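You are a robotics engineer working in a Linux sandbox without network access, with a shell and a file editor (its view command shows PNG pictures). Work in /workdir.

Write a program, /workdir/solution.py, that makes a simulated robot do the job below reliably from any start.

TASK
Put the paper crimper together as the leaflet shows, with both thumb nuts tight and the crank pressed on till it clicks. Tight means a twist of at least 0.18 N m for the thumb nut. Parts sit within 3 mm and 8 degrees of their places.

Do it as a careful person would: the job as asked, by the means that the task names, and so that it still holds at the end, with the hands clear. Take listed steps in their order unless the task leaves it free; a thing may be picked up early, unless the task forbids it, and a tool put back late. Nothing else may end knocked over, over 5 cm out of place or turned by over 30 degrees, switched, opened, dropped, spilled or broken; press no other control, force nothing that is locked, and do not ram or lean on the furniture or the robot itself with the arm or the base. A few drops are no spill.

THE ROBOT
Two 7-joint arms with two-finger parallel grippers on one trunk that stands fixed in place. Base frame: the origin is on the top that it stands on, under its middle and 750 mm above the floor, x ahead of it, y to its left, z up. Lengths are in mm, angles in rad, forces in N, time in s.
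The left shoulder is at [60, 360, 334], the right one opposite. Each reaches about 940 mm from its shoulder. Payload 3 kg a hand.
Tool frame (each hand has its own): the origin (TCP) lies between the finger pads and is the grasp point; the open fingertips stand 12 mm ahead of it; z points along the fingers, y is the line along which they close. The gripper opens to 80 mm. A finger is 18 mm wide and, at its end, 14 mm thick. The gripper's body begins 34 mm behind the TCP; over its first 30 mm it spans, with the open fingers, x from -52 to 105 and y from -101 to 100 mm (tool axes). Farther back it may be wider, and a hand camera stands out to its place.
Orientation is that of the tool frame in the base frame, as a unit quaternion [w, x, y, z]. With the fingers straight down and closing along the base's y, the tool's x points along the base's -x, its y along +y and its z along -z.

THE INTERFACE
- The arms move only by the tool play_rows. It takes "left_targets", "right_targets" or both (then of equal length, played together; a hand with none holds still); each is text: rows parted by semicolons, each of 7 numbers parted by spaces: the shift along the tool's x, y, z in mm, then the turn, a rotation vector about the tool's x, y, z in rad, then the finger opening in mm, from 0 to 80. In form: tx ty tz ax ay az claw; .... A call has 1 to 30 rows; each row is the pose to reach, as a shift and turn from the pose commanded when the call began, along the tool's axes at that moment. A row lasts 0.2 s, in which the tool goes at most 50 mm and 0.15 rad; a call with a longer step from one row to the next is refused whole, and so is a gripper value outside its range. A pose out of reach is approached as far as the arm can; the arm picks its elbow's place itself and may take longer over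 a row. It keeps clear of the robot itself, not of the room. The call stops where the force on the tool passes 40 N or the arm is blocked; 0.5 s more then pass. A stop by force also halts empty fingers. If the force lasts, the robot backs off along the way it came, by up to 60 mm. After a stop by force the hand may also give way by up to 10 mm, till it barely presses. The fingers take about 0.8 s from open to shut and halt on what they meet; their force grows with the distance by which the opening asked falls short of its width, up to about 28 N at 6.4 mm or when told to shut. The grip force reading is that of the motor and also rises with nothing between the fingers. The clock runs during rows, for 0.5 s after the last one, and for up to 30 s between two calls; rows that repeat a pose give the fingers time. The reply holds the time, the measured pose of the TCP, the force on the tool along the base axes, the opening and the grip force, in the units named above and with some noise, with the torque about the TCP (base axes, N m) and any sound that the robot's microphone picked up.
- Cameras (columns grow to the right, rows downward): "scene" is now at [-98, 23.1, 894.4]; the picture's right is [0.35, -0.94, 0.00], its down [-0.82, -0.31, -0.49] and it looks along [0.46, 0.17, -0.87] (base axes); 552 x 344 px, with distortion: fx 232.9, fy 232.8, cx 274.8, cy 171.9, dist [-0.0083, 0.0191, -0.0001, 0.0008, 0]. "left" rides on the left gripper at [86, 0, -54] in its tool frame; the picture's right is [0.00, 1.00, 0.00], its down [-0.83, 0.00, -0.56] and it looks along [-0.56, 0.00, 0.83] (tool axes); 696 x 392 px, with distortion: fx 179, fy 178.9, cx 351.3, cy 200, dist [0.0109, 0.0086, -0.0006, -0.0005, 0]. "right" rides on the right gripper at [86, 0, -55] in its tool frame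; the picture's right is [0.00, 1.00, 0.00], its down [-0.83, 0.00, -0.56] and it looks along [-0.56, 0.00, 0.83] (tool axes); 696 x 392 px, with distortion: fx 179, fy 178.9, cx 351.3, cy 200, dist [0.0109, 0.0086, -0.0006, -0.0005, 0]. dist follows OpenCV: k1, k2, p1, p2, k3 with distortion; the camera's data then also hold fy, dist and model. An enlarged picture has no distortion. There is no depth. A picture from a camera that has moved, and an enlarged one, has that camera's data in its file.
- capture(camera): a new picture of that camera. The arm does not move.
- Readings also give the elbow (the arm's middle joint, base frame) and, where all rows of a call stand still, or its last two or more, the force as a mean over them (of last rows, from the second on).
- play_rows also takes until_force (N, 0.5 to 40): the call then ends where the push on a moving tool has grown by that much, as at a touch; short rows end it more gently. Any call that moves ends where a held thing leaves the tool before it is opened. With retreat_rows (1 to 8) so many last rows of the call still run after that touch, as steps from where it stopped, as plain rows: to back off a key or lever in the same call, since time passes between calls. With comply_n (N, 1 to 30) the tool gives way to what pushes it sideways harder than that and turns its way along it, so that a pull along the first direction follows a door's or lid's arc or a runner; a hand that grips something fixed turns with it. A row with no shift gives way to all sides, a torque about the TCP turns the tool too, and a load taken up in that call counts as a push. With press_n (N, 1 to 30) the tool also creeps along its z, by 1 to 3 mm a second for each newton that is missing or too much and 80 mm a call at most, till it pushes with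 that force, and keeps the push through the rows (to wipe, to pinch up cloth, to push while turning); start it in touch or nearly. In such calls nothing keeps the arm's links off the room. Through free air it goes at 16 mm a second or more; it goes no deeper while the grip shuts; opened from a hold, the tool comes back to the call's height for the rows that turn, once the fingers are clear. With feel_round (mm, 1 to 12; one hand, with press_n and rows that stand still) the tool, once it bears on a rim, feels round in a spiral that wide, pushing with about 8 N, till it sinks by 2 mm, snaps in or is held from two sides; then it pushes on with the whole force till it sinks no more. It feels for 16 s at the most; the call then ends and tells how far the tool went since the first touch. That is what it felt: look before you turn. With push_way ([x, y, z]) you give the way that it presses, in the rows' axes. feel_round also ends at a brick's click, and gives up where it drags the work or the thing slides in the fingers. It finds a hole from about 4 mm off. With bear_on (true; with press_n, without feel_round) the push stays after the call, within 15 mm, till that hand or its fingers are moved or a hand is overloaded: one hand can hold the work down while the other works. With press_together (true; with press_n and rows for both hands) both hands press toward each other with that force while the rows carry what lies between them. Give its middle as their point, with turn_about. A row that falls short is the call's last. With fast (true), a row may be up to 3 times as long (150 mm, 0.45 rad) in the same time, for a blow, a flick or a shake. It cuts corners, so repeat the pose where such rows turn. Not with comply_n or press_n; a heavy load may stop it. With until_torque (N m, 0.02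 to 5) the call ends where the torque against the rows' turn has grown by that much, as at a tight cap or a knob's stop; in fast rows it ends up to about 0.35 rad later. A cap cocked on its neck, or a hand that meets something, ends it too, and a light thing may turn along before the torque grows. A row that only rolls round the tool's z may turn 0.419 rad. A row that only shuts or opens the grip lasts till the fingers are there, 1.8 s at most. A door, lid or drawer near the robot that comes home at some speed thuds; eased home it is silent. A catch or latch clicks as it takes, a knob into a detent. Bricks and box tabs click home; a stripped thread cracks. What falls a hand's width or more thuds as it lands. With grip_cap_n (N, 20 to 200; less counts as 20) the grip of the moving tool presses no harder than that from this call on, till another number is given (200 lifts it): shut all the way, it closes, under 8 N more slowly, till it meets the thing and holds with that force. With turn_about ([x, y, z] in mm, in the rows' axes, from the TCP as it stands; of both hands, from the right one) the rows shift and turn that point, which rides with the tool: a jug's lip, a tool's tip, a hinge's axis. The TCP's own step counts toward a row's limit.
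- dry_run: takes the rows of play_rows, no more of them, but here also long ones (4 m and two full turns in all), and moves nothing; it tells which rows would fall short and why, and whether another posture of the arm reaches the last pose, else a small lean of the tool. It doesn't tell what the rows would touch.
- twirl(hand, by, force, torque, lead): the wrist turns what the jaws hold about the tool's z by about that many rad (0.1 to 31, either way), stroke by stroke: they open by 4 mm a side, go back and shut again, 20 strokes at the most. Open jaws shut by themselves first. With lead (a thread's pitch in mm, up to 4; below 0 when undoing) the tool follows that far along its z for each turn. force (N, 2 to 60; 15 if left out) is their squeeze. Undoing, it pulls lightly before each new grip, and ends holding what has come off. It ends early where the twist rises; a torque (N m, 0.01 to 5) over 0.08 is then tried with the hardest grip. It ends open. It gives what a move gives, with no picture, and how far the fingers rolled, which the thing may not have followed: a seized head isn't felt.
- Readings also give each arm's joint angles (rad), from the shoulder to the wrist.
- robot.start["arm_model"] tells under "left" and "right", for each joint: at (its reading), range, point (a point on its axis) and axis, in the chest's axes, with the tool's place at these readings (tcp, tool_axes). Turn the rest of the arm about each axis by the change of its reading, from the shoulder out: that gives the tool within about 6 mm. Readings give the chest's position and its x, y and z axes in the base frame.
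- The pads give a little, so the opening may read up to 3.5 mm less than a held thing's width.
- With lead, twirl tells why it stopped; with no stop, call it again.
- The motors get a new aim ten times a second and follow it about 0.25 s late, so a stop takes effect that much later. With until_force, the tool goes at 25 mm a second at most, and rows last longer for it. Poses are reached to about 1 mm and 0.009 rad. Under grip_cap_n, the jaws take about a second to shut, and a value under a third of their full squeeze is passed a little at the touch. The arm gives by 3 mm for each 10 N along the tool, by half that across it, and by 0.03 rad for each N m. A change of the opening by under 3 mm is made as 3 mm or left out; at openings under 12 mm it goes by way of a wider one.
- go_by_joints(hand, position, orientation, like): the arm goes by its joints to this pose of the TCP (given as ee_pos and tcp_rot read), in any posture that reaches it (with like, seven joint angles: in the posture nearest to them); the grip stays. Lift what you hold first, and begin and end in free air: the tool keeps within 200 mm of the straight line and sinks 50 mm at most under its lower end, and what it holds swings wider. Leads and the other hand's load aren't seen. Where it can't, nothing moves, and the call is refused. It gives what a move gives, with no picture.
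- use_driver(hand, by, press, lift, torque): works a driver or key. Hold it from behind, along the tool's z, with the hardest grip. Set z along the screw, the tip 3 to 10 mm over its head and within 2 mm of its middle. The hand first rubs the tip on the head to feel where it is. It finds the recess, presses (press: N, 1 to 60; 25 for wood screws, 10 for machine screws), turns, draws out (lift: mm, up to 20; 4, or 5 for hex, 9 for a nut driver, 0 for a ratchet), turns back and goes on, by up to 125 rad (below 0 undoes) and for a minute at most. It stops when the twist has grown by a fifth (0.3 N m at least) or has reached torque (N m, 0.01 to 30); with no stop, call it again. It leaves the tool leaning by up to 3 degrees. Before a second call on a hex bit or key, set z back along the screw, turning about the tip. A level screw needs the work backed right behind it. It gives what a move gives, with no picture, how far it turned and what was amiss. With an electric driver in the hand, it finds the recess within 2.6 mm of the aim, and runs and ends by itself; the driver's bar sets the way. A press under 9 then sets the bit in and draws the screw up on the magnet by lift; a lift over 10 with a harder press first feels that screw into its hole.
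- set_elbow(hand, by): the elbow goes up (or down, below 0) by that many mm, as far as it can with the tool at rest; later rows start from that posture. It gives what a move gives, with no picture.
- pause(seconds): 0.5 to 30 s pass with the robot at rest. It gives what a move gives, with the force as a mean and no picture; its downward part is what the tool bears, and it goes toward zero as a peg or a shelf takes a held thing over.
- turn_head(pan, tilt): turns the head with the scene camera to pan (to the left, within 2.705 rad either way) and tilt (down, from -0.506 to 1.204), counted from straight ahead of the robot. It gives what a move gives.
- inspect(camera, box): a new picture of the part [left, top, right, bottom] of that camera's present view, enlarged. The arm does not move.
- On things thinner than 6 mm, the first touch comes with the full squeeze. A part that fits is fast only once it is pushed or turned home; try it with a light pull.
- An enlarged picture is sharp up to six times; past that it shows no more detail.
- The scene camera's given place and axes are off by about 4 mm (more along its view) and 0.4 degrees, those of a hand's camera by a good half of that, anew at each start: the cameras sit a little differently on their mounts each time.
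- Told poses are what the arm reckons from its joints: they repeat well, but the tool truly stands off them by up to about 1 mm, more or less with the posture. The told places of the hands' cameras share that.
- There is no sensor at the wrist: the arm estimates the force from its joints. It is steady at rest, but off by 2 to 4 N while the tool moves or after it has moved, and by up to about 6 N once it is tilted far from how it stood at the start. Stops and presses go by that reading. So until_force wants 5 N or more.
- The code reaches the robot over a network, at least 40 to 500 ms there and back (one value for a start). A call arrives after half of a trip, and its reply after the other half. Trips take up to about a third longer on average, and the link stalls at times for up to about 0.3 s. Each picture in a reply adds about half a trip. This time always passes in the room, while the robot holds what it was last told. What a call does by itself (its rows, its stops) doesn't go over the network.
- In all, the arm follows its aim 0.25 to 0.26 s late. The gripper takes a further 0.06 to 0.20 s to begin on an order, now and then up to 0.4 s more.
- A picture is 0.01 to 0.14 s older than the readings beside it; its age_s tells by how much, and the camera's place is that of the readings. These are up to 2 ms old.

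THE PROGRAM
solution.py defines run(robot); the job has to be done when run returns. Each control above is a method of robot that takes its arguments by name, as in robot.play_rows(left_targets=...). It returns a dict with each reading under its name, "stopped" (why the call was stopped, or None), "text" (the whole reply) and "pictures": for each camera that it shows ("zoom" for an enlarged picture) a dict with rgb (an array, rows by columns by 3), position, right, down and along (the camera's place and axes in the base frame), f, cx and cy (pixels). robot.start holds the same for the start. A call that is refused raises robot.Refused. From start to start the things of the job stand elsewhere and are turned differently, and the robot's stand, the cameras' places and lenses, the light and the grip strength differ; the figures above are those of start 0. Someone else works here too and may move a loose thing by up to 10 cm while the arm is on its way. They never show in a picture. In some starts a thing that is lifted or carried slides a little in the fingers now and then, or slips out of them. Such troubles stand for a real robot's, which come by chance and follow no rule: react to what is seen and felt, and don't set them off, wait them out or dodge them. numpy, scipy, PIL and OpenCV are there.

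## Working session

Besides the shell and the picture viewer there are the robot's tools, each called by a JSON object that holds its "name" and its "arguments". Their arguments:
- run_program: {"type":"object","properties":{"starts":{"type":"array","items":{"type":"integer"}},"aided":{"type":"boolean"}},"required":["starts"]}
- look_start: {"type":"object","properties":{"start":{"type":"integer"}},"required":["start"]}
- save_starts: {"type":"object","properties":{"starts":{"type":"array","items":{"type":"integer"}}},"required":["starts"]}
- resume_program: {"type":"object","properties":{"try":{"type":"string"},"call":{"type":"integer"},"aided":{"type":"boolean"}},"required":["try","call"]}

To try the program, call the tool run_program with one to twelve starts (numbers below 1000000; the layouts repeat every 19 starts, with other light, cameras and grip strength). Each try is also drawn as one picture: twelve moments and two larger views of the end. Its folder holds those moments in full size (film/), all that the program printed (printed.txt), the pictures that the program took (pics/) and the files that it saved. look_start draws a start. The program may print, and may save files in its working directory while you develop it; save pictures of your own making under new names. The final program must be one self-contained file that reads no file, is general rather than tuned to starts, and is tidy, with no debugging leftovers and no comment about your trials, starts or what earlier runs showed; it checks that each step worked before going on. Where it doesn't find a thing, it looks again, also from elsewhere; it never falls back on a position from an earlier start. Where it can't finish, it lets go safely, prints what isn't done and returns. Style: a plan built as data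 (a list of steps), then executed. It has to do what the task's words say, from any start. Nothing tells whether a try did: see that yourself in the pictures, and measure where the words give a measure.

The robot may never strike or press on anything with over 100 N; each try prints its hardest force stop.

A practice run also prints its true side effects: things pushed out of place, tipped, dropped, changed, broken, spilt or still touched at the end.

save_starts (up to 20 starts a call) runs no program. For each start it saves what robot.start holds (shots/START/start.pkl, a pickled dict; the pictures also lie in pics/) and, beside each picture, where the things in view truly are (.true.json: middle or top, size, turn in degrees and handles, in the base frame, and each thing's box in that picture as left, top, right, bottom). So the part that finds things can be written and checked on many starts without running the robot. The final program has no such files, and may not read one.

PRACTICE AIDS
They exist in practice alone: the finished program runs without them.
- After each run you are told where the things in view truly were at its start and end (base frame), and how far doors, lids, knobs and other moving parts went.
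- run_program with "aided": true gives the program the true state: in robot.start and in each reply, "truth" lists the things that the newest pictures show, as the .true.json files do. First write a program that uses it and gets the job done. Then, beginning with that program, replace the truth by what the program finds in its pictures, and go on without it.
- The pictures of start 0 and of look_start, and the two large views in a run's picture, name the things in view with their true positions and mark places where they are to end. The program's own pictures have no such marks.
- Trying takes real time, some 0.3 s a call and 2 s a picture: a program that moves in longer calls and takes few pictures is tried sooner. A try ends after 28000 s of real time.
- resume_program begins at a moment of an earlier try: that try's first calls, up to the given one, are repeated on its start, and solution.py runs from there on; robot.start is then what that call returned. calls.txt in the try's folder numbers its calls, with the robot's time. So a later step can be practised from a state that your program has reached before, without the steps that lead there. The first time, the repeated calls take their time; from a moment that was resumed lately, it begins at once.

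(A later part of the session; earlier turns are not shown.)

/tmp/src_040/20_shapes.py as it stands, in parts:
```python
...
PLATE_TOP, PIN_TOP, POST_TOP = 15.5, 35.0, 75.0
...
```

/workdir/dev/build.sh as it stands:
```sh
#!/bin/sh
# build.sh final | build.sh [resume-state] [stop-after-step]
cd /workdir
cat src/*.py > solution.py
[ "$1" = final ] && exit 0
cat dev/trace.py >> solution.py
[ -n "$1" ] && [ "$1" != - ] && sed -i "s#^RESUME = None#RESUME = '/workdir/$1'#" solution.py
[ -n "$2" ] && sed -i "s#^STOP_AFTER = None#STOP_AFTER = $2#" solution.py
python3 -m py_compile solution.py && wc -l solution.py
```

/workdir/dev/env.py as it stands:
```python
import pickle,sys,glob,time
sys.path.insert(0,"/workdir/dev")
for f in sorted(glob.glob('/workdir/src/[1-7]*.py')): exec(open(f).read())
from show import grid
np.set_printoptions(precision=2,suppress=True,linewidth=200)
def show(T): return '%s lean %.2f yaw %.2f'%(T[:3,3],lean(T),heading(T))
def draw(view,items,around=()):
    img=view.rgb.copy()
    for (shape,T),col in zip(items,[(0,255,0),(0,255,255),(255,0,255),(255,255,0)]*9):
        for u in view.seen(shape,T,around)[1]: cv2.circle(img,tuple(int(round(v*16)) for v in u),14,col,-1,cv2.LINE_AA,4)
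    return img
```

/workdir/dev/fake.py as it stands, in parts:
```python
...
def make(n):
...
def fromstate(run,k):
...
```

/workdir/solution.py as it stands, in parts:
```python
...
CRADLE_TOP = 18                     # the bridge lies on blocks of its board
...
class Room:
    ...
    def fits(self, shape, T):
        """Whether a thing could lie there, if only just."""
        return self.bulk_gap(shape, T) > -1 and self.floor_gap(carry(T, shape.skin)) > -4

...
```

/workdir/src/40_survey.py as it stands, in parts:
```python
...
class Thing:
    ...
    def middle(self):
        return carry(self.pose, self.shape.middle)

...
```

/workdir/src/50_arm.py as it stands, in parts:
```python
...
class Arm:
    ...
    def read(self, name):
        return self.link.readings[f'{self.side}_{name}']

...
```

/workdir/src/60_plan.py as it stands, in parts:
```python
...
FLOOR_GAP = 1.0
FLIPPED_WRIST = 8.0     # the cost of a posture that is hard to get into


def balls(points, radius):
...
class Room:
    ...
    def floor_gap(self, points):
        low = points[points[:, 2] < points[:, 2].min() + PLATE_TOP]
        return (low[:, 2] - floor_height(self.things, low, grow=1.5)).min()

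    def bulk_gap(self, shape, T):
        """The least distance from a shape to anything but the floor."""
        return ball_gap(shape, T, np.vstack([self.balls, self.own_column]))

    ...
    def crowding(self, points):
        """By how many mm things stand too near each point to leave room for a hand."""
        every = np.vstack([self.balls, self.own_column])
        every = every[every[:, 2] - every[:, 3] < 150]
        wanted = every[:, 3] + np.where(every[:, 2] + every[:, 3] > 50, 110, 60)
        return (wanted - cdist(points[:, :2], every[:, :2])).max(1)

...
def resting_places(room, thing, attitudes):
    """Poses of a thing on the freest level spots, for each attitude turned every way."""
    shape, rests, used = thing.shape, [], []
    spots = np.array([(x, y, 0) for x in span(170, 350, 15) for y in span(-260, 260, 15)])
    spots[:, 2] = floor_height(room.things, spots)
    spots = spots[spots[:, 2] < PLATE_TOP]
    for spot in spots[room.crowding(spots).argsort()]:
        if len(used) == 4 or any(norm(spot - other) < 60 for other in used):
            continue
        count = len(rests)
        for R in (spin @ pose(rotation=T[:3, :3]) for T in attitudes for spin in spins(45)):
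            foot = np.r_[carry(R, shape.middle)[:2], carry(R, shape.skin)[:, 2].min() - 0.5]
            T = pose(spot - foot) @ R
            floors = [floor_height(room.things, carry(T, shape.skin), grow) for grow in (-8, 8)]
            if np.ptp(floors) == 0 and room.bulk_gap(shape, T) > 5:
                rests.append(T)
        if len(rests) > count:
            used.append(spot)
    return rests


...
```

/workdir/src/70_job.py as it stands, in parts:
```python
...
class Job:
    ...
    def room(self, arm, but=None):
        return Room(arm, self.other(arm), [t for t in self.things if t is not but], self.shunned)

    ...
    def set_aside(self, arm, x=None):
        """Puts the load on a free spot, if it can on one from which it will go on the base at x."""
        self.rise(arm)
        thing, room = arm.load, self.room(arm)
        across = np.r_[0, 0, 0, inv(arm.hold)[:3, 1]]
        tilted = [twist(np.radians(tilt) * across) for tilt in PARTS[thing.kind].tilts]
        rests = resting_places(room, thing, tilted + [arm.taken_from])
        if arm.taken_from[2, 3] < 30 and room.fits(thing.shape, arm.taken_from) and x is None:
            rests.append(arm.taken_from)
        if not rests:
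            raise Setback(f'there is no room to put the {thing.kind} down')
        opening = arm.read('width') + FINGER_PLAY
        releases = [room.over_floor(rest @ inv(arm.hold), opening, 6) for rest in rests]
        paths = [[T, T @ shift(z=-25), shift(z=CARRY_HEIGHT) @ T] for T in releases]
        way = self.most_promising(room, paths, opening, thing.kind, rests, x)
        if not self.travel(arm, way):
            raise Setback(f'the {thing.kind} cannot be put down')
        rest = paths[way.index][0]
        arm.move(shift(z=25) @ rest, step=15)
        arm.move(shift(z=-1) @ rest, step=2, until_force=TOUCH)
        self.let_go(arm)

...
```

```bash
cd /workdir && cat > dev/t56.py <<'EOF'
exec(open('dev/fake.py').read())
for n in range(19):
    job=make(n); th=next(t for t in job.loose if t.kind=='bridge'); room=job.room(job.arms['right'],but=th)
    print(n,'%.1f %.1f'%(room.bulk_gap(th.shape,th.pose),room.floor_gap(th.skin)),room.crowding(th.middle[None]),end=' | ')
print()
for run in sorted(glob.glob('runs/041*')):
    try: job=fromstate(run[5:],7)
    except: continue
    th=next(t for t in job.loose if t.kind=='bridge'); room=job.room(job.arms['right'],but=th)
    print(run[5:],'%.1f %.1f'%(room.bulk_gap(th.shape,th.pose),room.floor_gap(th.skin)),end=' | ')
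EOF
python3 dev/t56.py
```

```text
0 -0.4 12.1 [22.81] | 1 -2.1 12.1 [22.9] | 2 0.4 12.1 [22.35] | 3 -0.9 12.1 [24.02] | 4 -0.1 12.1 [22.81] | 5 0.6 12.1 [46.88] | 6 -1.4 12.1 [40.15] | 7 -1.0 12.1 [41.82] | 8 -1.2 12.1 [36.22] | 9 0.5 12.1 [37.69] | 10 -0.1 12.1 [36.58] | 11 0.2 12.1 [47.51] | 12 -0.6 12.1 [22.41] | 13 0.7 12.1 [22.38] | 14 -1.1 12.1 [23.08] | 15 -1.6 12.1 [22.83] | 16 0.2 12.1 [22.12] | 17 -1.2 12.1 [39.85] | 18 -0.3 12.1 [34.21] | 
041_start0 0.3 12.6 | 041_start10 0.6 11.8 | 041_start11 0.1 10.5 | 041_start13 0.4 10.7 | 041_start14 -1.8 11.9 | 041_start18 0.4 10.4 | 041_start19 -0.1 13.2 | 041_start2 0.4 10.5 | 041_start3 -1.1 11.7 | 041_start6 0.3 8.7 | 041_start8 -0.6 9.1 | 041_start9 -0.3 12.0 | 
```

```bash
cd /workdir && python3 - <<'EOF'
p='src/70_job.py'; s=open(p).read()
def rep(a,b):
    global s
    assert a in s,a
    s=s.replace(a,b)
rep('''        if arm.taken_from[2, 3] < 30 and room.fits(thing.shape, arm.taken_from) and x is None:
''','''        if thing.kind == 'bridge' and x is None and arm.taken_from[2, 3] < CRADLE_TOP + 10:
''')
rep('''        """Puts the load on a free spot, if it can on one from which it will go on the base at x."""
''','''        """Puts the load on a free spot, if it can on one from which it will go on the base at x.

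        The bridge needs much room, so it may also go back to where it lay.
        """
''')
open(p,'w').write(s)
EOF
python3 dev/t55.py 6 0 && sh dev/build.sh final && awk 'length>100' solution.py; python3 -m py_compile solution.py; cp solution.py /tmp/solution_v1.py; cp -r src /tmp/src_v1
```

```text
6 |bri r BACK q2 0.0 q5 0.9 legs 0 |thu r [ 305. -260.] q2 1.2 q5 -0.5 legs 1 10s
0 |sle r [ 335. -171.] q2 1.8 q5 0.7 legs 3 |bri r BACK q2 -0.0 q5 0.9 legs 0 14s
```

```bash
cd /workdir && python3 - <<'EOF'
p='src/60_plan.py'; s=open(p).read()
def rep(a,b):
    global s
    assert a in s,a
    s=s.replace(a,b)
rep('''    spots = spots[spots[:, 2] < PLATE_TOP]
''','''    in_reach = norm((spots - room.arm.chain.points[0])[:, :2], axis=1) > INNER_REACH
    spots = spots[in_reach & (spots[:, 2] < PLATE_TOP)]
''')
rep('''FLIPPED_WRIST = 8.0     # the cost of a posture that is hard to get into
''','''FLIPPED_WRIST = 8.0     # the cost of a posture that is hard to get into
INNER_REACH = 340       # nearer to its shoulder, an arm has to twist itself to reach the table
''')
open(p,'w').write(s)
EOF
export OMP_NUM_THREADS=1 OPENBLAS_NUM_THREADS=1; (timeout 550 python3 dev/t55.py 0 1 2 3 4 5 6 7 8 9 > /tmp/a.txt 2>&1 &  timeout 550 python3 dev/t55.py 10 11 12 13 14 15 16 17 18 > /tmp/b.txt 2>&1; wait); cat /tmp/a.txt /tmp/b.txt;  sh dev/all8.sh 2>&1 | grep -e "->" -e NO | cut -c1-200
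```

```text
0 |bri r BACK q2 0.0 q5 0.9 legs 0 14s
1 |bri r [170. 141.] q2 0.2 q5 0.5 legs 0 11s
2 |bri r [170. 141.] q2 0.2 q5 0.5 legs 0 11s
3 |bri r [185.  67.] q2 0.1 q5 0.4 legs 0 9s
4 |bri r [170. 141.] q2 0.2 q5 0.5 legs 0 9s
5 |bri r [245. 186.] q2 0.0 q5 0.6 legs 0 10s
6 |bri r BACK q2 0.0 q5 0.9 legs 0 10s
7 |bri r [170. 141.] q2 0.2 q5 0.5 legs 0 8s
8 |bri r [185.  67.] q2 0.0 q5 0.4 legs 0 9s
9 |bri r [170. 141.] q2 0.2 q5 0.5 legs 0 16s
10 |bri r BACK q2 0.0 q5 0.9 legs 0 14s
11 |bri r BACK q2 0.0 q5 0.9 legs 0 18s
12 |bri r [170. 141.] q2 0.2 q5 0.5 legs 0 10s
13 |bri r [260. 201.] q2 0.0 q5 0.6 legs 0 8s
14 |bri r [170. 156.] q2 0.2 q5 0.5 legs 0 12s
15 |bri r [170. 156.] q2 0.2 q5 0.5 legs 0 16s
16 |bri r [170. 156.] q2 0.2 q5 0.5 legs 0 12s
17 |bri r [170.  82.] q2 0.2 q5 0.4 legs 0 14s
18 |bri r [170.  52.] q2 0.1 q5 0.4 legs 0 11s
3|sle l|bri r k0.9|thu r|cra r FLAT29 knob ->[185.  67.](1s) r p-60 knob 9s
4|sle r|thu l|cra l FLAT26 ->[170. -82.](1s) l p-45 knob 9s
13|idl r p-18|sle l FLAT39 k1.6 ->[ 230. -201.](6s) l p78 s1.3 d29|thu l|cra l p-45 knob 18s
```

```bash
cd /workdir && sh dev/build.sh final && awk 'length>100' solution.py; python3 -m py_compile solution.py; cp solution.py /tmp/solution_v1.py; rm -rf /tmp/src_v1; cp -r src /tmp/src_v1; tail -5 solution.py
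```

```text
            except MISHAPS as setback:
                print(f'hands clear: {setback}')
            print('Not done:', '; '.join(step[0] for step in PLAN[number:]))
            return
    print('The paper crimper is put together.')
```

{"name": "run_program", "arguments": {"starts": [100,101,102,103,104,105,106,107,108,109,110,111]}}

```text
start 100: the program ran to its end; ended at 810 s after 499 calls; force stops 1, the hardest at 40 N; side effects: none; picture: runs/042_start100/film.png
truly, at the start (base frame, mm): crimper base middle [265.0, -10.0, 38.0], turned -90.0 degrees; idler roller middle [180.0, 236.0, 30.0], turned 5.0 degrees; drive roller middle [236.0, 173.0, 38.0], turned 2.0 degrees; spacer sleeve middle [218.0, -219.0, 26.0], turned 167.0 degrees; spacer sleeve middle [327.0, -136.0, 26.0], turned -105.0 degrees; bridge plate middle [302.0, 185.0, 22.0], turned -89.0 degrees; thumb nut middle [271.0, -236.0, 13.0], turned 161.0 degrees; thumb nut middle [180.0, -301.0, 13.0], turned 112.0 degrees; crank middle [164.0, -128.0, 11.0], turned 47.0 degrees; glue nozzle middle [480.0, -445.0, 169.0], turned to 120.0 degrees (shut 0.0, open 120.0); glue bottle collar middle [480.0, -445.0, 150.0], turned -128.0 degrees; glue bottle middle [480.0, -445.0, 78.0], turned -128.0 degrees; crimper leaflet middle [497.0, 6.0, 133.0], turned -93.0 degrees; narrow three-petal cone middle [600.0, -410.0, 27.0], its own corners [[574.0, -382.0, 2.0], [588.0, -448.0, 2.0], [625.0, -438.0, 2.0], [630.0, -383.0, 1.0]], 67% lying open; flattened three-petal cone middle [600.0, -310.0, 12.0], its own corners [[592.0, -289.0, 1.0], [565.0, -338.0, 0.0], [651.0, -354.0, 5.0], [597.0, -288.0, 3.0]], 64% lying open; wide three-petal cone middle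 [600.0, -510.0, 18.0], its own corners [[564.0, -476.0, 16.0], [572.0, -550.0, 9.0], [591.0, -549.0, 30.0], [625.0, -504.0, 3.0]], 52% lying open
truly, at the end (base frame, mm): crimper base middle [263.0, -11.0, 38.0], turned -92.0 degrees; idler roller middle [263.0, 11.0, 41.0], turned -113.0 degrees; drive roller middle [262.0, -31.0, 49.0], turned 98.0 degrees; bridge plate middle [263.0, -10.0, 59.0], turned -92.0 degrees; thumb nut middle [264.0, 53.0, 70.0], turned -174.0 degrees; thumb nut middle [261.0, -74.0, 70.0], turned 65.0 degrees; crank middle [265.0, -48.0, 90.0], turned -79.0 degrees; art brush middle [-60.0, -690.0, 5.0], turned -90.0 degrees
truly, parts that move: glue nozzle turns from 0 (shut) to 120 (open) degrees: 120 at the start, 120 to 120 on the way, 120 at the end; glue gun trigger slides from 0 (shut) to 12 (open) mm: -0 at the start, -0 to -0 on the way, -0 at the end
The paper crimper is put together.

start 101: the program ran to its end; ended at 661 s after 501 calls; force stops 0; side effects: none; picture: runs/042_start101/film.png
truly, at the start (base frame, mm): crimper base middle [264.0, 91.0, 38.0], turned -84.0 degrees; idler roller middle [237.0, 371.0, 30.0], turned -49.0 degrees; drive roller middle [239.0, 275.0, 38.0], turned -22.0 degrees; spacer sleeve middle [255.0, -30.0, 26.0], turned -95.0 degrees; spacer sleeve middle [315.0, -32.0, 26.0], turned -72.0 degrees; bridge plate middle [310.0, 295.0, 22.0], turned -90.0 degrees; thumb nut middle [274.0, -81.0, 13.0], turned -54.0 degrees; thumb nut middle [329.0, -165.0, 13.0], turned 23.0 degrees; crank middle [259.0, -168.0, 15.0], turned 42.0 degrees; crimper leaflet middle [489.0, 166.0, 133.0], turned -90.0 degrees; glue nozzle middle [480.0, -345.0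, 169.0], turned to 120.0 degrees (shut 0.0, open 120.0); glue bottle collar middle [480.0, -345.0, 150.0], turned -128.0 degrees; glue dish middle [560.0, 445.0, 18.0], turned -90.0 degrees; flattened three-petal cone middle [600.0, -210.0, 12.0], its own corners [[592.0, -189.0, 1.0], [565.0, -238.0, 0.0], [651.0, -254.0, 5.0], [597.0, -189.0, 3.0]], 64% lying open; glue bottle middle [480.0, -345.0, 78.0], turned -128.0 degrees; narrow three-petal cone middle [600.0, -310.0, 27.0], its own corners [[574.0, -282.0, 2.0], [588.0, -348.0, 2.0], [625.0, -338.0, 2.0], [630.0, -283.0, 1.0]], 67% lying open
truly, at the end (base frame, mm): crimper base middle [266.0, 92.0, 38.0], turned -84.0 degrees; idler roller middle [264.0, 113.0, 41.0], turned 176.0 degrees; drive roller middle [268.0, 71.0, 49.0], turned -20.0 degrees; spacer sleeve middle [272.0, 29.0, 35.0], turned -102.0 degrees; bridge plate middle [266.0, 93.0, 59.0], turned -85.0 degrees; thumb nut middle [260.0, 156.0, 70.0], turned -66.0 degrees; thumb nut middle [272.0, 28.0, 70.0], turned -35.0 degrees; crank middle [274.0, 55.0, 90.0], turned -71.0 degrees; art brush middle [-60.0, -590.0, 5.0], turned -90.0 degrees
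truly, parts that move: glue nozzle turns from 0 (shut) to 120 (open) degrees: 120 at the start, 120 to 120 on the way, 120 at the end
The paper crimper is put together.

start 102: the program ran to its end; ended at 714 s after 503 calls; force stops 0; side effects: none; picture: runs/042_start102/film.png
truly, at the start (base frame, mm): crimper base middle [304.0, 36.0, 38.0], turned -91.0 degrees; idler roller middle [241.0, 324.0, 30.0], turned -54.0 degrees; drive roller middle [300.0, 205.0, 38.0], turned -18.0 degrees; spacer sleeve middle [230.0, -248.0, 26.0], turned 65.0 degrees; spacer sleeve middle [239.0, -187.0, 26.0], turned 26.0 degrees; bridge plate middle [360.0, 245.0, 22.0], turned -90.0 degrees; thumb nut middle [385.0, -124.0, 13.0], turned 171.0 degrees; thumb nut middle [277.0, -131.0, 13.0], turned 4.0 degrees; crank middle [383.0, -235.0, 14.0], turned -46.0 degrees; glue nozzle middle [530.0, -395.0, 169.0], turned to 120.0 degrees (shut 0.0, open 120.0); glue bottle collar middle [530.0, -395.0, 150.0], turned -128.0 degrees; crimper leaflet middle [542.0, 88.0, 133.0], turned -94.0 degrees; glue bottle middle [530.0, -395.0, 78.0], turned -128.0 degrees; narrow three-petal cone middle [650.0, -360.0, 27.0], its own corners [[624.0, -332.0, 2.0], [638.0, -398.0, 2.0], [675.0, -388.0, 2.0], [680.0, -333.0, 1.0]], 67% lying open; flattened three-petal cone middle [650.0, -260.0, 12.0], its own corners [[642.0, -239.0, 1.0], [615.0, -288.0, 0.0], [701.0, -304.0, 5.0], [647.0, -238.0, 3.0]], 64% lying open; wide three-petal cone middle [650.0, -460.0, 18.0], its own corners [[614.0, -426.0, 16.0], [622.0, -500.0, 9.0], [641.0, -499.0, 30.0], [675.0, -454.0, 3.0]], 52% lying open
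truly, at the end (base frame, mm): crimper base middle [304.0, 33.0, 38.0], turned -93.0 degrees; idler roller middle [305.0, 54.0, 41.0], turned -142.0 degrees; drive roller middle [303.0, 12.0, 49.0], turned -3.0 degrees; bridge plate middle [304.0, 33.0, 59.0], turned -93.0 degrees; thumb nut middle [301.0, -31.0, 70.0], turned 154.0 degrees; thumb nut middle [307.0, 97.0, 70.0], turned 31.0 degrees; crank middle [306.0, -4.0, 90.0], turned -80.0 degrees
truly, parts that move: glue nozzle turns from 0 (shut) to 120 (open) degrees: 120 at the start, 120 to 120 on the way, 120 at the end
The paper crimper is put together.

start 103: the program ran to its end; ended at 1173 s after 612 calls; force stops 0; side effects: none; picture: runs/042_start103/film.png
truly, at the start (base frame, mm): crimper base middle [314.0, -6.0, 38.0], turned -85.0 degrees; idler roller middle [206.0, 295.0, 28.0], turned 94.0 degrees; drive roller middle [305.0, 140.0, 38.0], turned -172.0 degrees; spacer sleeve middle [271.0, -146.0, 26.0], turned -31.0 degrees; spacer sleeve middle [371.0, -266.0, 26.0], turned -105.0 degrees; bridge plate middle [360.0, 195.0, 22.0], turned -90.0 degrees; thumb nut middle [279.0, -302.0, 11.0], turned 8.0 degrees; thumb nut middle [347.0, -123.0, 13.0], turned -101.0 degrees; crank middle [321.0, -202.0, 15.0], turned -35.0 degrees; glue nozzle middle [530.0, -445.0, 169.0], turned to 120.0 degrees (shut 0.0, open 120.0); glue bottle collar middle [530.0, -445.0, 150.0], turned -128.0 degrees; crimper leaflet middle [534.0, 17.0, 133.0], turned -91.0 degrees; glue bottle middle [530.0, -445.0, 78.0], turned -128.0 degrees; fittings board middle [308.0, -205.0, 12.0], turned -87.0 degrees; narrow three-petal cone middle [650.0, -410.0, 27.0],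 its own corners [[624.0, -382.0, 2.0], [638.0, -448.0, 2.0], [675.0, -438.0, 2.0], [680.0, -383.0, 1.0]], 67% lying open; flattened three-petal cone middle [650.0, -310.0, 12.0], its own corners [[642.0, -289.0, 1.0], [615.0, -338.0, 0.0], [701.0, -354.0, 5.0], [647.0, -288.0, 3.0]], 64% lying open
truly, at the end (base frame, mm): crimper base middle [313.0, -5.0, 38.0], turned -85.0 degrees; idler roller middle [311.0, 17.0, 41.0], turned -8.0 degrees; drive roller middle [315.0, -25.0, 49.0], turned 162.0 degrees; bridge plate middle [312.0, -4.0, 59.0], turned -85.0 degrees; thumb nut middle [318.0, -68.0, 70.0], turned 6.0 degrees; thumb nut middle [307.0, 59.0, 70.0], turned -130.0 degrees; crank middle [320.0, -41.0, 90.0], turned -72.0 degrees
truly, parts that move: glue nozzle turns from 0 (shut) to 120 (open) degrees: 120 at the start, 120 to 120 on the way, 120 at the end; thirty second key slides from 0 (shut) to 2 (open) mm: -0 at the start, -0 to -0 on the way, -0 at the end; sixty second key slides from 0 (shut) to 2 (open) mm: -0 at the start, -0 to -0 on the way, -0 at the end
bridge over the posts and shafts: the bridge is no longer in the hand
bridge over the posts and shafts: no grasp reaches the bridge
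bridge over the posts and shafts: no grasp reaches the bridge
bridge over the posts and shafts: no grasp reaches the bridge
bridge over the posts and shafts: no grasp reaches the bridge
The paper crimper is put together.

start 104: the program ran to its end; ended at 951 s after 636 calls; force stops 0; side effects: none; picture: runs/042_start104/film.png
truly, at the start (base frame, mm): crimper base middle [310.0, 44.0, 38.0], turned -91.0 degrees; idler roller middle [218.0, 345.0, 28.0], turned -171.0 degrees; drive roller middle [285.0, 231.0, 38.0], turned 6.0 degrees; spacer sleeve middle [193.0, -234.0, 8.0], turned -94.0 degrees; spacer sleeve middle [406.0, -95.0, 26.0], turned -176.0 degrees; bridge plate middle [360.0, 245.0, 22.0], turned -90.0 degrees; thumb nut middle [367.0, -264.0, 8.0], turned -34.0 degrees; thumb nut middle [297.0, -242.0, 13.0], turned -23.0 degrees; crank middle [297.0, -181.0, 15.0], turned -135.0 degrees; glue nozzle middle [530.0, -395.0, 169.0], turned to 120.0 degrees (shut 0.0, open 120.0); glue bottle collar middle [530.0, -395.0, 150.0], turned -128.0 degrees; glue bottle middle [530.0, -395.0, 78.0], turned -128.0 degrees; crimper leaflet middle [547.0, 52.0, 133.0], turned -85.0 degrees; narrow three-petal cone middle [650.0, -360.0, 27.0], its own corners [[624.0, -332.0, 2.0], [638.0, -398.0, 2.0], [675.0, -388.0, 2.0], [680.0, -333.0, 1.0]], 67% lying open; flattened three-petal cone middle [650.0, -260.0, 12.0], its own corners [[642.0, -239.0, 1.0], [615.0, -288.0, 0.0], [701.0, -304.0, 5.0], [647.0, -238.0, 3.0]], 64% lying open; wide three-petal cone middle [650.0, -460.0, 18.0], its own corners [[614.0, -426.0, 16.0], [622.0, -500.0, 9.0], [641.0, -499.0, 30.0], [675.0, -454.0, 3.0]], 52% lying open
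truly, at the end (base frame, mm): crimper base middle [311.0, 44.0, 38.0], turned -91.0 degrees; idler roller middle [311.0, 66.0, 41.0], turned 94.0 degrees; drive roller middle [311.0, 23.0, 49.0], turned 127.0 degrees; bridge plate middle [310.0, 45.0, 59.0], turned -91.0 degrees; thumb nut middle [309.0, -20.0, 70.0], turned -136.0 degrees; thumb nut middle [312.0, 108.0, 70.0], turned -100.0 degrees; crank middle [314.0, 7.0, 90.0], turned -78.0 degrees
truly, parts that move: glue nozzle turns from 0 (shut) to 120 (open) degrees: 120 at the start, 120 to 120 on the way, 120 at the end
idler roller on the white pin: the idler roller is no longer in the hand
first thumb nut on its post: the thumb nut is no longer in the hand
The paper crimper is put together.

start 105: the program ran to its end; ended at 741 s after 524 calls; force stops 0; side effects: none; picture: runs/042_start105/film.png
truly, at the start (base frame, mm): crimper base middle [269.0, 99.0, 38.0], turned -88.0 degrees; idler roller middle [230.0, 324.0, 30.0], turned -44.0 degrees; drive roller middle [172.0, 248.0, 38.0], turned -171.0 degrees; spacer sleeve middle [264.0, -81.0, 26.0], turned 134.0 degrees; spacer sleeve middle [363.0, -149.0, 26.0], turned -129.0 degrees; bridge plate middle [306.0, 317.0, 22.0], turned -87.0 degrees; thumb nut middle [262.0, -180.0, 13.0], turned -73.0 degrees; thumb nut middle [168.0, -195.0, 13.0], turned 57.0 degrees; crank middle [255.0, -132.0, 15.0], turned 12.0 degrees; glue nozzle middle [480.0, -345.0, 169.0], turned to 120.0 degrees (shut 0.0, open 120.0); glue bottle collar middle [480.0, -345.0, 150.0], turned -128.0 degrees; crimper leaflet middle [493.0, 98.0, 133.0], turned -92.0 degrees; flattened three-petal cone middle [600.0, -210.0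, 12.0], its own corners [[592.0, -189.0, 1.0], [565.0, -238.0, 0.0], [651.0, -254.0, 5.0], [597.0, -188.0, 3.0]], 64% lying open; narrow three-petal cone middle [600.0, -310.0, 27.0], its own corners [[574.0, -282.0, 2.0], [588.0, -348.0, 2.0], [625.0, -338.0, 2.0], [630.0, -283.0, 1.0]], 67% lying open; glue bottle middle [480.0, -345.0, 78.0], turned -128.0 degrees; wide two-petal cone middle [710.0, -230.0, 11.0], its own corners [[680.0, -223.0, 23.0], [700.0, -257.0, 1.0], [711.0, -264.0, 15.0], [728.0, -215.0, 4.0]], 48% lying open
truly, at the end (base frame, mm): crimper base middle [268.0, 100.0, 38.0], turned -88.0 degrees; idler roller middle [267.0, 121.0, 41.0], turned -135.0 degrees; drive roller middle [269.0, 80.0, 49.0], turned -154.0 degrees; spacer sleeve middle [271.0, 36.0, 35.0], turned -176.0 degrees; bridge plate middle [268.0, 101.0, 59.0], turned -88.0 degrees; thumb nut middle [265.0, 164.0, 70.0], turned -66.0 degrees; thumb nut middle [271.0, 36.0, 70.0], turned 36.0 degrees; crank middle [273.0, 63.0, 90.0], turned -75.0 degrees; art brush middle [-60.0, -590.0, 5.0], turned -90.0 degrees
truly, parts that move: glue nozzle turns from 0 (shut) to 120 (open) degrees: 120 at the start, 120 to 120 on the way, 120 at the end
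The paper crimper is put together.

start 106: the program ran to its end; ended at 797 s after 524 calls; force stops 0; side effects: none; picture: runs/042_start106/film.png
truly, at the start (base frame, mm): crimper base middle [267.0, 104.0, 38.0], turned -93.0 degrees; idler roller middle [248.0, 319.0, 30.0], turned 95.0 degrees; drive roller middle [213.0, 247.0, 38.0], turned -90.0 degrees; spacer sleeve middle [301.0, -68.0, 26.0], turned 68.0 degrees; spacer sleeve middle [288.0, -238.0, 8.0], turned 0.0 degrees; bridge plate middle [310.0, 295.0, 22.0], turned -90.0 degrees; thumb nut middle [345.0, -203.0, 13.0], turned 75.0 degrees; thumb nut middle [232.0, -89.0, 13.0], turned 31.0 degrees; crank middle [349.0, -32.0, 13.0], turned -90.0 degrees; crimper leaflet middle [497.0, 150.0, 133.0], turned -93.0 degrees; glue nozzle middle [480.0, -345.0, 169.0], turned to 120.0 degrees (shut 0.0, open 120.0); glue bottle collar middle [480.0, -345.0, 150.0], turned -128.0 degrees; flattened three-petal cone middle [600.0, -210.0, 12.0], its own corners [[592.0, -189.0, 1.0], [565.0, -238.0, 0.0], [651.0, -254.0, 5.0], [597.0, -188.0, 3.0]], 64% lying open; glue bottle middle [480.0, -345.0, 78.0], turned -128.0 degrees; narrow three-petal cone middle [600.0, -310.0, 27.0], its own corners [[574.0, -282.0, 2.0], [588.0, -348.0, 2.0], [625.0, -338.0, 2.0], [630.0, -283.0, 1.0]], 67% lying open; wide two-petal cone middle [710.0, -230.0, 11.0], its own corners [[680.0, -223.0, 23.0], [700.0, -257.0, 1.0], [711.0, -264.0, 15.0], [728.0, -215.0, 4.0]], 48% lying open
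truly, at the end (base frame, mm): crimper base middle [269.0, 102.0, 38.0], turned -94.0 degrees; idler roller middle [270.0, 123.0, 41.0], turned -38.0 degrees; drive roller middle [267.0, 81.0, 49.0], turned -83.0 degrees; spacer sleeve middle [273.0, 166.0, 35.0], turned 4.0 degrees; spacer sleeve middle [264.0, 38.0, 35.0], turned 108.0 degrees; bridge plate middle [268.0, 101.0, 59.0], turned -94.0 degrees; thumb nut middle [264.0, 38.0, 70.0], turned 69.0 degrees; thumb nut middle [273.0, 166.0, 70.0], turned 34.0 degrees; crank middle [269.0, 64.0, 90.0], turned -81.0 degrees; art brush middle [-60.0, -590.0, 5.0], turned -90.0 degrees
truly, parts that move: glue nozzle turns from 0 (shut) to 120 (open) degrees: 120 at the start, 120 to 120 on the way, 120 at the end
idler roller on the white pin: the fingers met something on their way
The paper crimper is put together.

start 107: the program ran to its end; ended at 829 s after 570 calls; force stops 0; side effects: none; picture: runs/042_start107/film.png
truly, at the start (base frame, mm): crimper base middle [315.0, 40.0, 38.0], turned -90.0 degrees; idler roller middle [224.0, 298.0, 30.0], turned 171.0 degrees; drive roller middle [248.0, 166.0, 38.0], turned -104.0 degrees; spacer sleeve middle [241.0, -81.0, 26.0], turned 136.0 degrees; spacer sleeve middle [360.0, -208.0, 26.0], turned -93.0 degrees; bridge plate middle [360.0, 245.0, 22.0], turned -90.0 degrees; thumb nut middle [209.0, -155.0, 11.0], turned 98.0 degrees; thumb nut middle [362.0, -83.0, 13.0], turned -116.0 degrees; crank middle [361.0, -247.0, 14.0], turned 169.0 degrees; glue nozzle middle [530.0, -395.0, 169.0], turned to 120.0 degrees (shut 0.0, open 120.0); glue bottle collar middle [530.0, -395.0, 150.0], turned -128.0 degrees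; crimper leaflet middle [548.0, 75.0, 133.0], turned -85.0 degrees; glue bottle middle [530.0, -395.0, 78.0], turned -128.0 degrees; fittings board middle [315.0, -165.0, 12.0], turned -90.0 degrees; narrow three-petal cone middle [650.0, -360.0, 27.0], its own corners [[624.0, -332.0, 2.0], [638.0, -398.0, 2.0], [675.0, -388.0, 2.0], [680.0, -333.0, 1.0]], 67% lying open; flattened three-petal cone middle [650.0, -260.0, 12.0], its own corners [[642.0, -239.0, 1.0], [615.0, -288.0, 0.0], [701.0, -304.0, 5.0], [647.0, -238.0, 3.0]], 64% lying open
truly, at the end (base frame, mm): crimper base middle [314.0, 39.0, 38.0], turned -91.0 degrees; idler roller middle [315.0, 61.0, 41.0], turned 164.0 degrees; drive roller middle [314.0, 19.0, 49.0], turned -156.0 degrees; spacer sleeve middle [312.0, -25.0, 35.0], turned 149.0 degrees; bridge plate middle [314.0, 40.0, 59.0], turned -91.0 degrees; thumb nut middle [315.0, 103.0, 70.0], turned 43.0 degrees; thumb nut middle [313.0, -25.0, 70.0], turned -149.0 degrees; crank middle [317.0, 2.0, 90.0], turned -79.0 degrees
truly, parts that move: glue nozzle turns from 0 (shut) to 120 (open) degrees: 120 at the start, 120 to 120 on the way, 120 at the end; sixty second key slides from 0 (shut) to 2 (open) mm: -0 at the start, -0 to -0 on the way, -0 at the end; thirty second key slides from 0 (shut) to 2 (open) mm: -0 at the start, -0 to -0 on the way, -0 at the end
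first thumb nut on its post: the thumb nut is no longer in the hand
first thumb nut on its post: the thumb nut is no longer in the hand
The paper crimper is put together.

start 108: the program ran to its end; ended at 899 s after 552 calls; force stops 0; side effects: none; picture: runs/042_start108/film.png
truly, at the start (base frame, mm): crimper base middle [265.0, -10.0, 38.0], turned -90.0 degrees; idler roller middle [197.0, 277.0, 30.0], turned 21.0 degrees; drive roller middle [234.0, 117.0, 38.0], turned 87.0 degrees; spacer sleeve middle [187.0, -136.0, 26.0], turned 8.0 degrees; spacer sleeve middle [355.0, -100.0, 8.0], turned 4.0 degrees; bridge plate middle [310.0, 195.0, 22.0], turned -90.0 degrees; thumb nut middle [290.0, -140.0, 13.0], turned -166.0 degrees; thumb nut middle [278.0, -299.0, 13.0], turned 168.0 degrees; crank middle [213.0, -314.0, 11.0], turned 150.0 degrees; glue nozzle middle [480.0, -445.0, 169.0], turned to 120.0 degrees (shut 0.0, open 120.0); glue bottle collar middle [480.0, -445.0, 150.0], turned -128.0 degrees; crimper leaflet middle [498.0, -15.0, 133.0], turned -91.0 degrees; glue bottle middle [480.0, -445.0, 78.0], turned -128.0 degrees; narrow three-petal cone middle [600.0, -410.0, 27.0], its own corners [[574.0, -382.0, 2.0], [588.0, -448.0, 2.0], [625.0, -438.0, 2.0], [630.0, -383.0, 1.0]], 67% lying open; wide three-petal cone middle [600.0, -510.0, 18.0], its own corners [[564.0, -476.0, 16.0], [572.0, -550.0, 9.0], [591.0, -550.0, 30.0], [625.0, -504.0, 3.0]], 52% lying open; flattened three-petal cone middle [600.0, -310.0, 12.0], its own corners [[592.0, -289.0, 1.0], [565.0, -338.0, 0.0], [651.0, -354.0, 5.0], [597.0, -289.0, 3.0]], 64% lying open
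truly, at the end (base frame, mm): crimper base middle [265.0, -8.0, 38.0], turned -90.0 degrees; idler roller middle [264.0, 13.0, 41.0], turned -36.0 degrees; drive roller middle [265.0, -29.0, 49.0], turned 103.0 degrees; bridge plate middle [264.0, -8.0, 59.0], turned -90.0 degrees; thumb nut middle [265.0, -72.0, 70.0], turned -127.0 degrees; thumb nut middle [264.0, 56.0, 70.0], turned 79.0 degrees; crank middle [269.0, -45.0, 90.0], turned -76.0 degrees; art brush middle [-60.0, -690.0, 5.0], turned -90.0 degrees
truly, parts that move: glue nozzle turns from 0 (shut) to 120 (open) degrees: 120 at the start, 120 to 120 on the way, 120 at the end; glue gun trigger slides from 0 (shut) to 12 (open) mm: -0 at the start, -0 to -0 on the way, -0 at the end
second sleeve on its post: the fingers did not close on the sleeve
The paper crimper is put together.

start 109: the program ran to its end; ended at 742 s after 505 calls; force stops 0; side effects: none; picture: runs/042_start109/film.png
truly, at the start (base frame, mm): crimper base middle [301.0, 42.0, 38.0], turned -90.0 degrees; idler roller middle [243.0, 325.0, 30.0], turned -147.0 degrees; drive roller middle [237.0, 172.0, 38.0], turned 73.0 degrees; spacer sleeve middle [325.0, -280.0, 8.0], turned -1.0 degrees; spacer sleeve middle [402.0, -122.0, 26.0], turned -1.0 degrees; bridge plate middle [360.0, 245.0, 22.0], turned -90.0 degrees; thumb nut middle [224.0, -133.0, 13.0], turned -105.0 degrees; thumb nut middle [380.0, -211.0, 13.0], turned -57.0 degrees; crank middle [258.0, -241.0, 15.0], turned 175.0 degrees; glue nozzle middle [530.0, -395.0, 169.0], turned to 120.0 degrees (shut 0.0, open 120.0); glue bottle collar middle [530.0, -395.0, 150.0], turned -128.0 degrees; crimper leaflet middle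 [548.0, 40.0, 133.0], turned -89.0 degrees; glue bottle middle [530.0, -395.0, 78.0], turned -128.0 degrees; flattened three-petal cone middle [650.0, -260.0, 12.0], its own corners [[642.0, -239.0, 1.0], [615.0, -288.0, 0.0], [701.0, -304.0, 5.0], [647.0, -239.0, 3.0]], 64% lying open; narrow three-petal cone middle [650.0, -360.0, 27.0], its own corners [[624.0, -332.0, 2.0], [638.0, -398.0, 2.0], [675.0, -388.0, 2.0], [680.0, -333.0, 1.0]], 67% lying open; wide three-petal cone middle [650.0, -460.0, 18.0], its own corners [[614.0, -426.0, 16.0], [622.0, -500.0, 9.0], [641.0, -500.0, 30.0], [675.0, -454.0, 3.0]], 52% lying open
truly, at the end (base frame, mm): crimper base middle [300.0, 41.0, 38.0], turned -92.0 degrees; idler roller middle [301.0, 62.0, 41.0], turned -143.0 degrees; drive roller middle [300.0, 20.0, 49.0], turned -2.0 degrees; spacer sleeve middle [298.0, -23.0, 35.0], turned 51.0 degrees; bridge plate middle [301.0, 41.0, 59.0], turned -92.0 degrees; thumb nut middle [298.0, -23.0, 70.0], turned -120.0 degrees; thumb nut middle [302.0, 105.0, 70.0], turned -134.0 degrees; crank middle [302.0, 3.0, 90.0], turned -81.0 degrees
truly, parts that move: glue nozzle turns from 0 (shut) to 120 (open) degrees: 120 at the start, 120 to 120 on the way, 120 at the end; sixty second key slides from 0 (shut) to 2 (open) mm: -0 at the start, -0 to -0 on the way, -0 at the end; thirty second key slides from 0 (shut) to 2 (open) mm: -0 at the start, -0 to -0 on the way, -0 at the end
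The paper crimper is put together.

start 110: the program ran to its end; ended at 726 s after 499 calls; force stops 0; side effects: none; picture: runs/042_start110/film.png
truly, at the start (base frame, mm): crimper base middle [302.0, 38.0, 38.0], turned -88.0 degrees; idler roller middle [256.0, 345.0, 28.0], turned 21.0 degrees; drive roller middle [219.0, 219.0, 38.0], turned -135.0 degrees; spacer sleeve middle [222.0, -245.0, 26.0], turned -170.0 degrees; spacer sleeve middle [195.0, -141.0, 8.0], turned -85.0 degrees; bridge plate middle [360.0, 245.0, 22.0], turned -90.0 degrees; thumb nut middle [413.0, -222.0, 13.0], turned 44.0 degrees; thumb nut middle [339.0, -170.0, 13.0], turned -4.0 degrees; crank middle [318.0, -247.0, 13.0], turned 87.0 degrees; glue nozzle middle [530.0, -395.0, 169.0], turned to 120.0 degrees (shut 0.0, open 120.0); glue bottle collar middle [530.0, -395.0, 150.0], turned -128.0 degrees; crimper leaflet middle [540.0, 125.0, 133.0], turned -92.0 degrees; glue bottle middle [530.0, -395.0, 78.0], turned -128.0 degrees; flattened three-petal cone middle [650.0, -260.0, 12.0], its own corners [[642.0, -239.0, 1.0], [615.0, -288.0, 0.0], [701.0, -304.0, 5.0], [647.0, -238.0, 3.0]], 64% lying open; narrow three-petal cone middle [650.0, -360.0, 27.0], its own corners [[624.0, -332.0, 2.0], [638.0, -398.0, 2.0], [675.0, -388.0, 2.0], [680.0, -333.0, 1.0]], 67% lying open; glue dish middle [610.0, 395.0, 18.0], turned -90.0 degrees
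truly, at the end (base frame, mm): crimper base middle [301.0, 39.0, 38.0], turned -89.0 degrees; idler roller middle [301.0, 60.0, 41.0], turned -35.0 degrees; drive roller middle [302.0, 18.0, 49.0], turned -127.0 degrees; bridge plate middle [301.0, 39.0, 59.0], turned -89.0 degrees; thumb nut middle [300.0, 103.0, 70.0], turned 46.0 degrees; thumb nut middle [303.0, -25.0, 70.0], turned -50.0 degrees; crank middle [306.0, 2.0, 90.0], turned -76.0 degrees
truly, parts that move: glue nozzle turns from 0 (shut) to 120 (open) degrees: 120 at the start, 120 to 120 on the way, 120 at the end; sixty second key slides from 0 (shut) to 2 (open) mm: -0 at the start, -0 to -0 on the way, -0 at the end; thirty second key slides from 0 (shut) to 2 (open) mm: -0 at the start, -0 to -0 on the way, -0 at the end
The paper crimper is put together.

start 111: the program ran to its end; ended at 796 s after 493 calls; force stops 0; side effects: none; picture: runs/042_start111/film.png
truly, at the start (base frame, mm): crimper base middle [309.0, 96.0, 38.0], turned 84.0 degrees; idler roller middle [229.0, 381.0, 30.0], turned -24.0 degrees; drive roller middle [374.0, 359.0, 36.0], turned 163.0 degrees; spacer sleeve middle [263.0, -41.0, 26.0], turned 122.0 degrees; spacer sleeve middle [348.0, -151.0, 26.0], turned -163.0 degrees; bridge plate middle [310.0, 295.0, 22.0], turned -90.0 degrees; thumb nut middle [321.0, -204.0, 10.0], turned -54.0 degrees; thumb nut middle [273.0, -204.0, 10.0], turned 61.0 degrees; crank middle [287.0, -95.0, 15.0], turned 123.0 degrees; glue nozzle middle [480.0, -345.0, 169.0], turned to 120.0 degrees (shut 0.0, open 120.0); glue bottle collar middle [480.0, -345.0, 150.0], turned -128.0 degrees; glue bottle middle [480.0, -345.0, 78.0],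 turned -128.0 degrees; crimper leaflet middle [491.0, 101.0, 133.0], turned -92.0 degrees; narrow three-petal cone middle [600.0, -310.0, 27.0], its own corners [[574.0, -282.0, 2.0], [588.0, -348.0, 2.0], [625.0, -338.0, 2.0], [630.0, -283.0, 1.0]], 67% lying open; flattened three-petal cone middle [600.0, -210.0, 12.0], its own corners [[592.0, -189.0, 1.0], [565.0, -238.0, 0.0], [651.0, -254.0, 5.0], [597.0, -188.0, 3.0]], 64% lying open; glue dish middle [560.0, 445.0, 18.0], turned -90.0 degrees
truly, at the end (base frame, mm): crimper base middle [310.0, 97.0, 38.0], turned 83.0 degrees; idler roller middle [307.0, 76.0, 41.0], turned -77.0 degrees; drive roller middle [313.0, 118.0, 49.0], turned -5.0 degrees; spacer sleeve middle [318.0, 161.0, 35.0], turned -128.0 degrees; bridge plate middle [311.0, 97.0, 59.0], turned -97.0 degrees; thumb nut middle [303.0, 34.0, 70.0], turned -100.0 degrees; thumb nut middle [318.0, 161.0, 70.0], turned -64.0 degrees; crank middle [311.0, 135.0, 90.0], turned 95.0 degrees; art brush middle [-60.0, -590.0, 5.0], turned -90.0 degrees
truly, parts that move: glue nozzle turns from 0 (shut) to 120 (open) degrees: 120 at the start, 120 to 120 on the way, 120 at the end
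The paper crimper is put together.
```

```bash
cd /workdir; cmp solution.py /tmp/solution_v1.py && echo "solution.py is the version that was run"; ls runs/042_start100 runs/042_start100/film; ls runs/042_start100/pics | wc -l; sed -n '1,6p;330,336p' runs/042_start100/calls.txt | cut -c1-300; grep -n -i "stop\|force" runs/042_start100/calls.txt | grep -v until_force | head -20 | cut -c1-300
```

```text
solution.py is the version that was run
runs/042_start100:
calls.txt
film
film.png
pics
printed.txt
solution.py

runs/042_start100/film:
00_0s.png
01_39s.png
02_65s.png
03_101s.png
04_141s.png
05_178s.png
06_254s.png
07_318s.png
08_450s.png
09_620s.png
10_690s.png
11_810s.png
200
1 1.5 s play_rows
2 4.5 s go_by_joints
3 8.1 s go_by_joints
4 9.4 s play_rows
5 11.9 s go_by_joints
6 15.4 s go_by_joints
330 538.6 s play_rows
331 540.9 s go_by_joints
332 542.3 s play_rows
333 542.5 s inspect
334 544.0 s play_rows
335 544.3 s inspect
336 546.8 s play_rows
```

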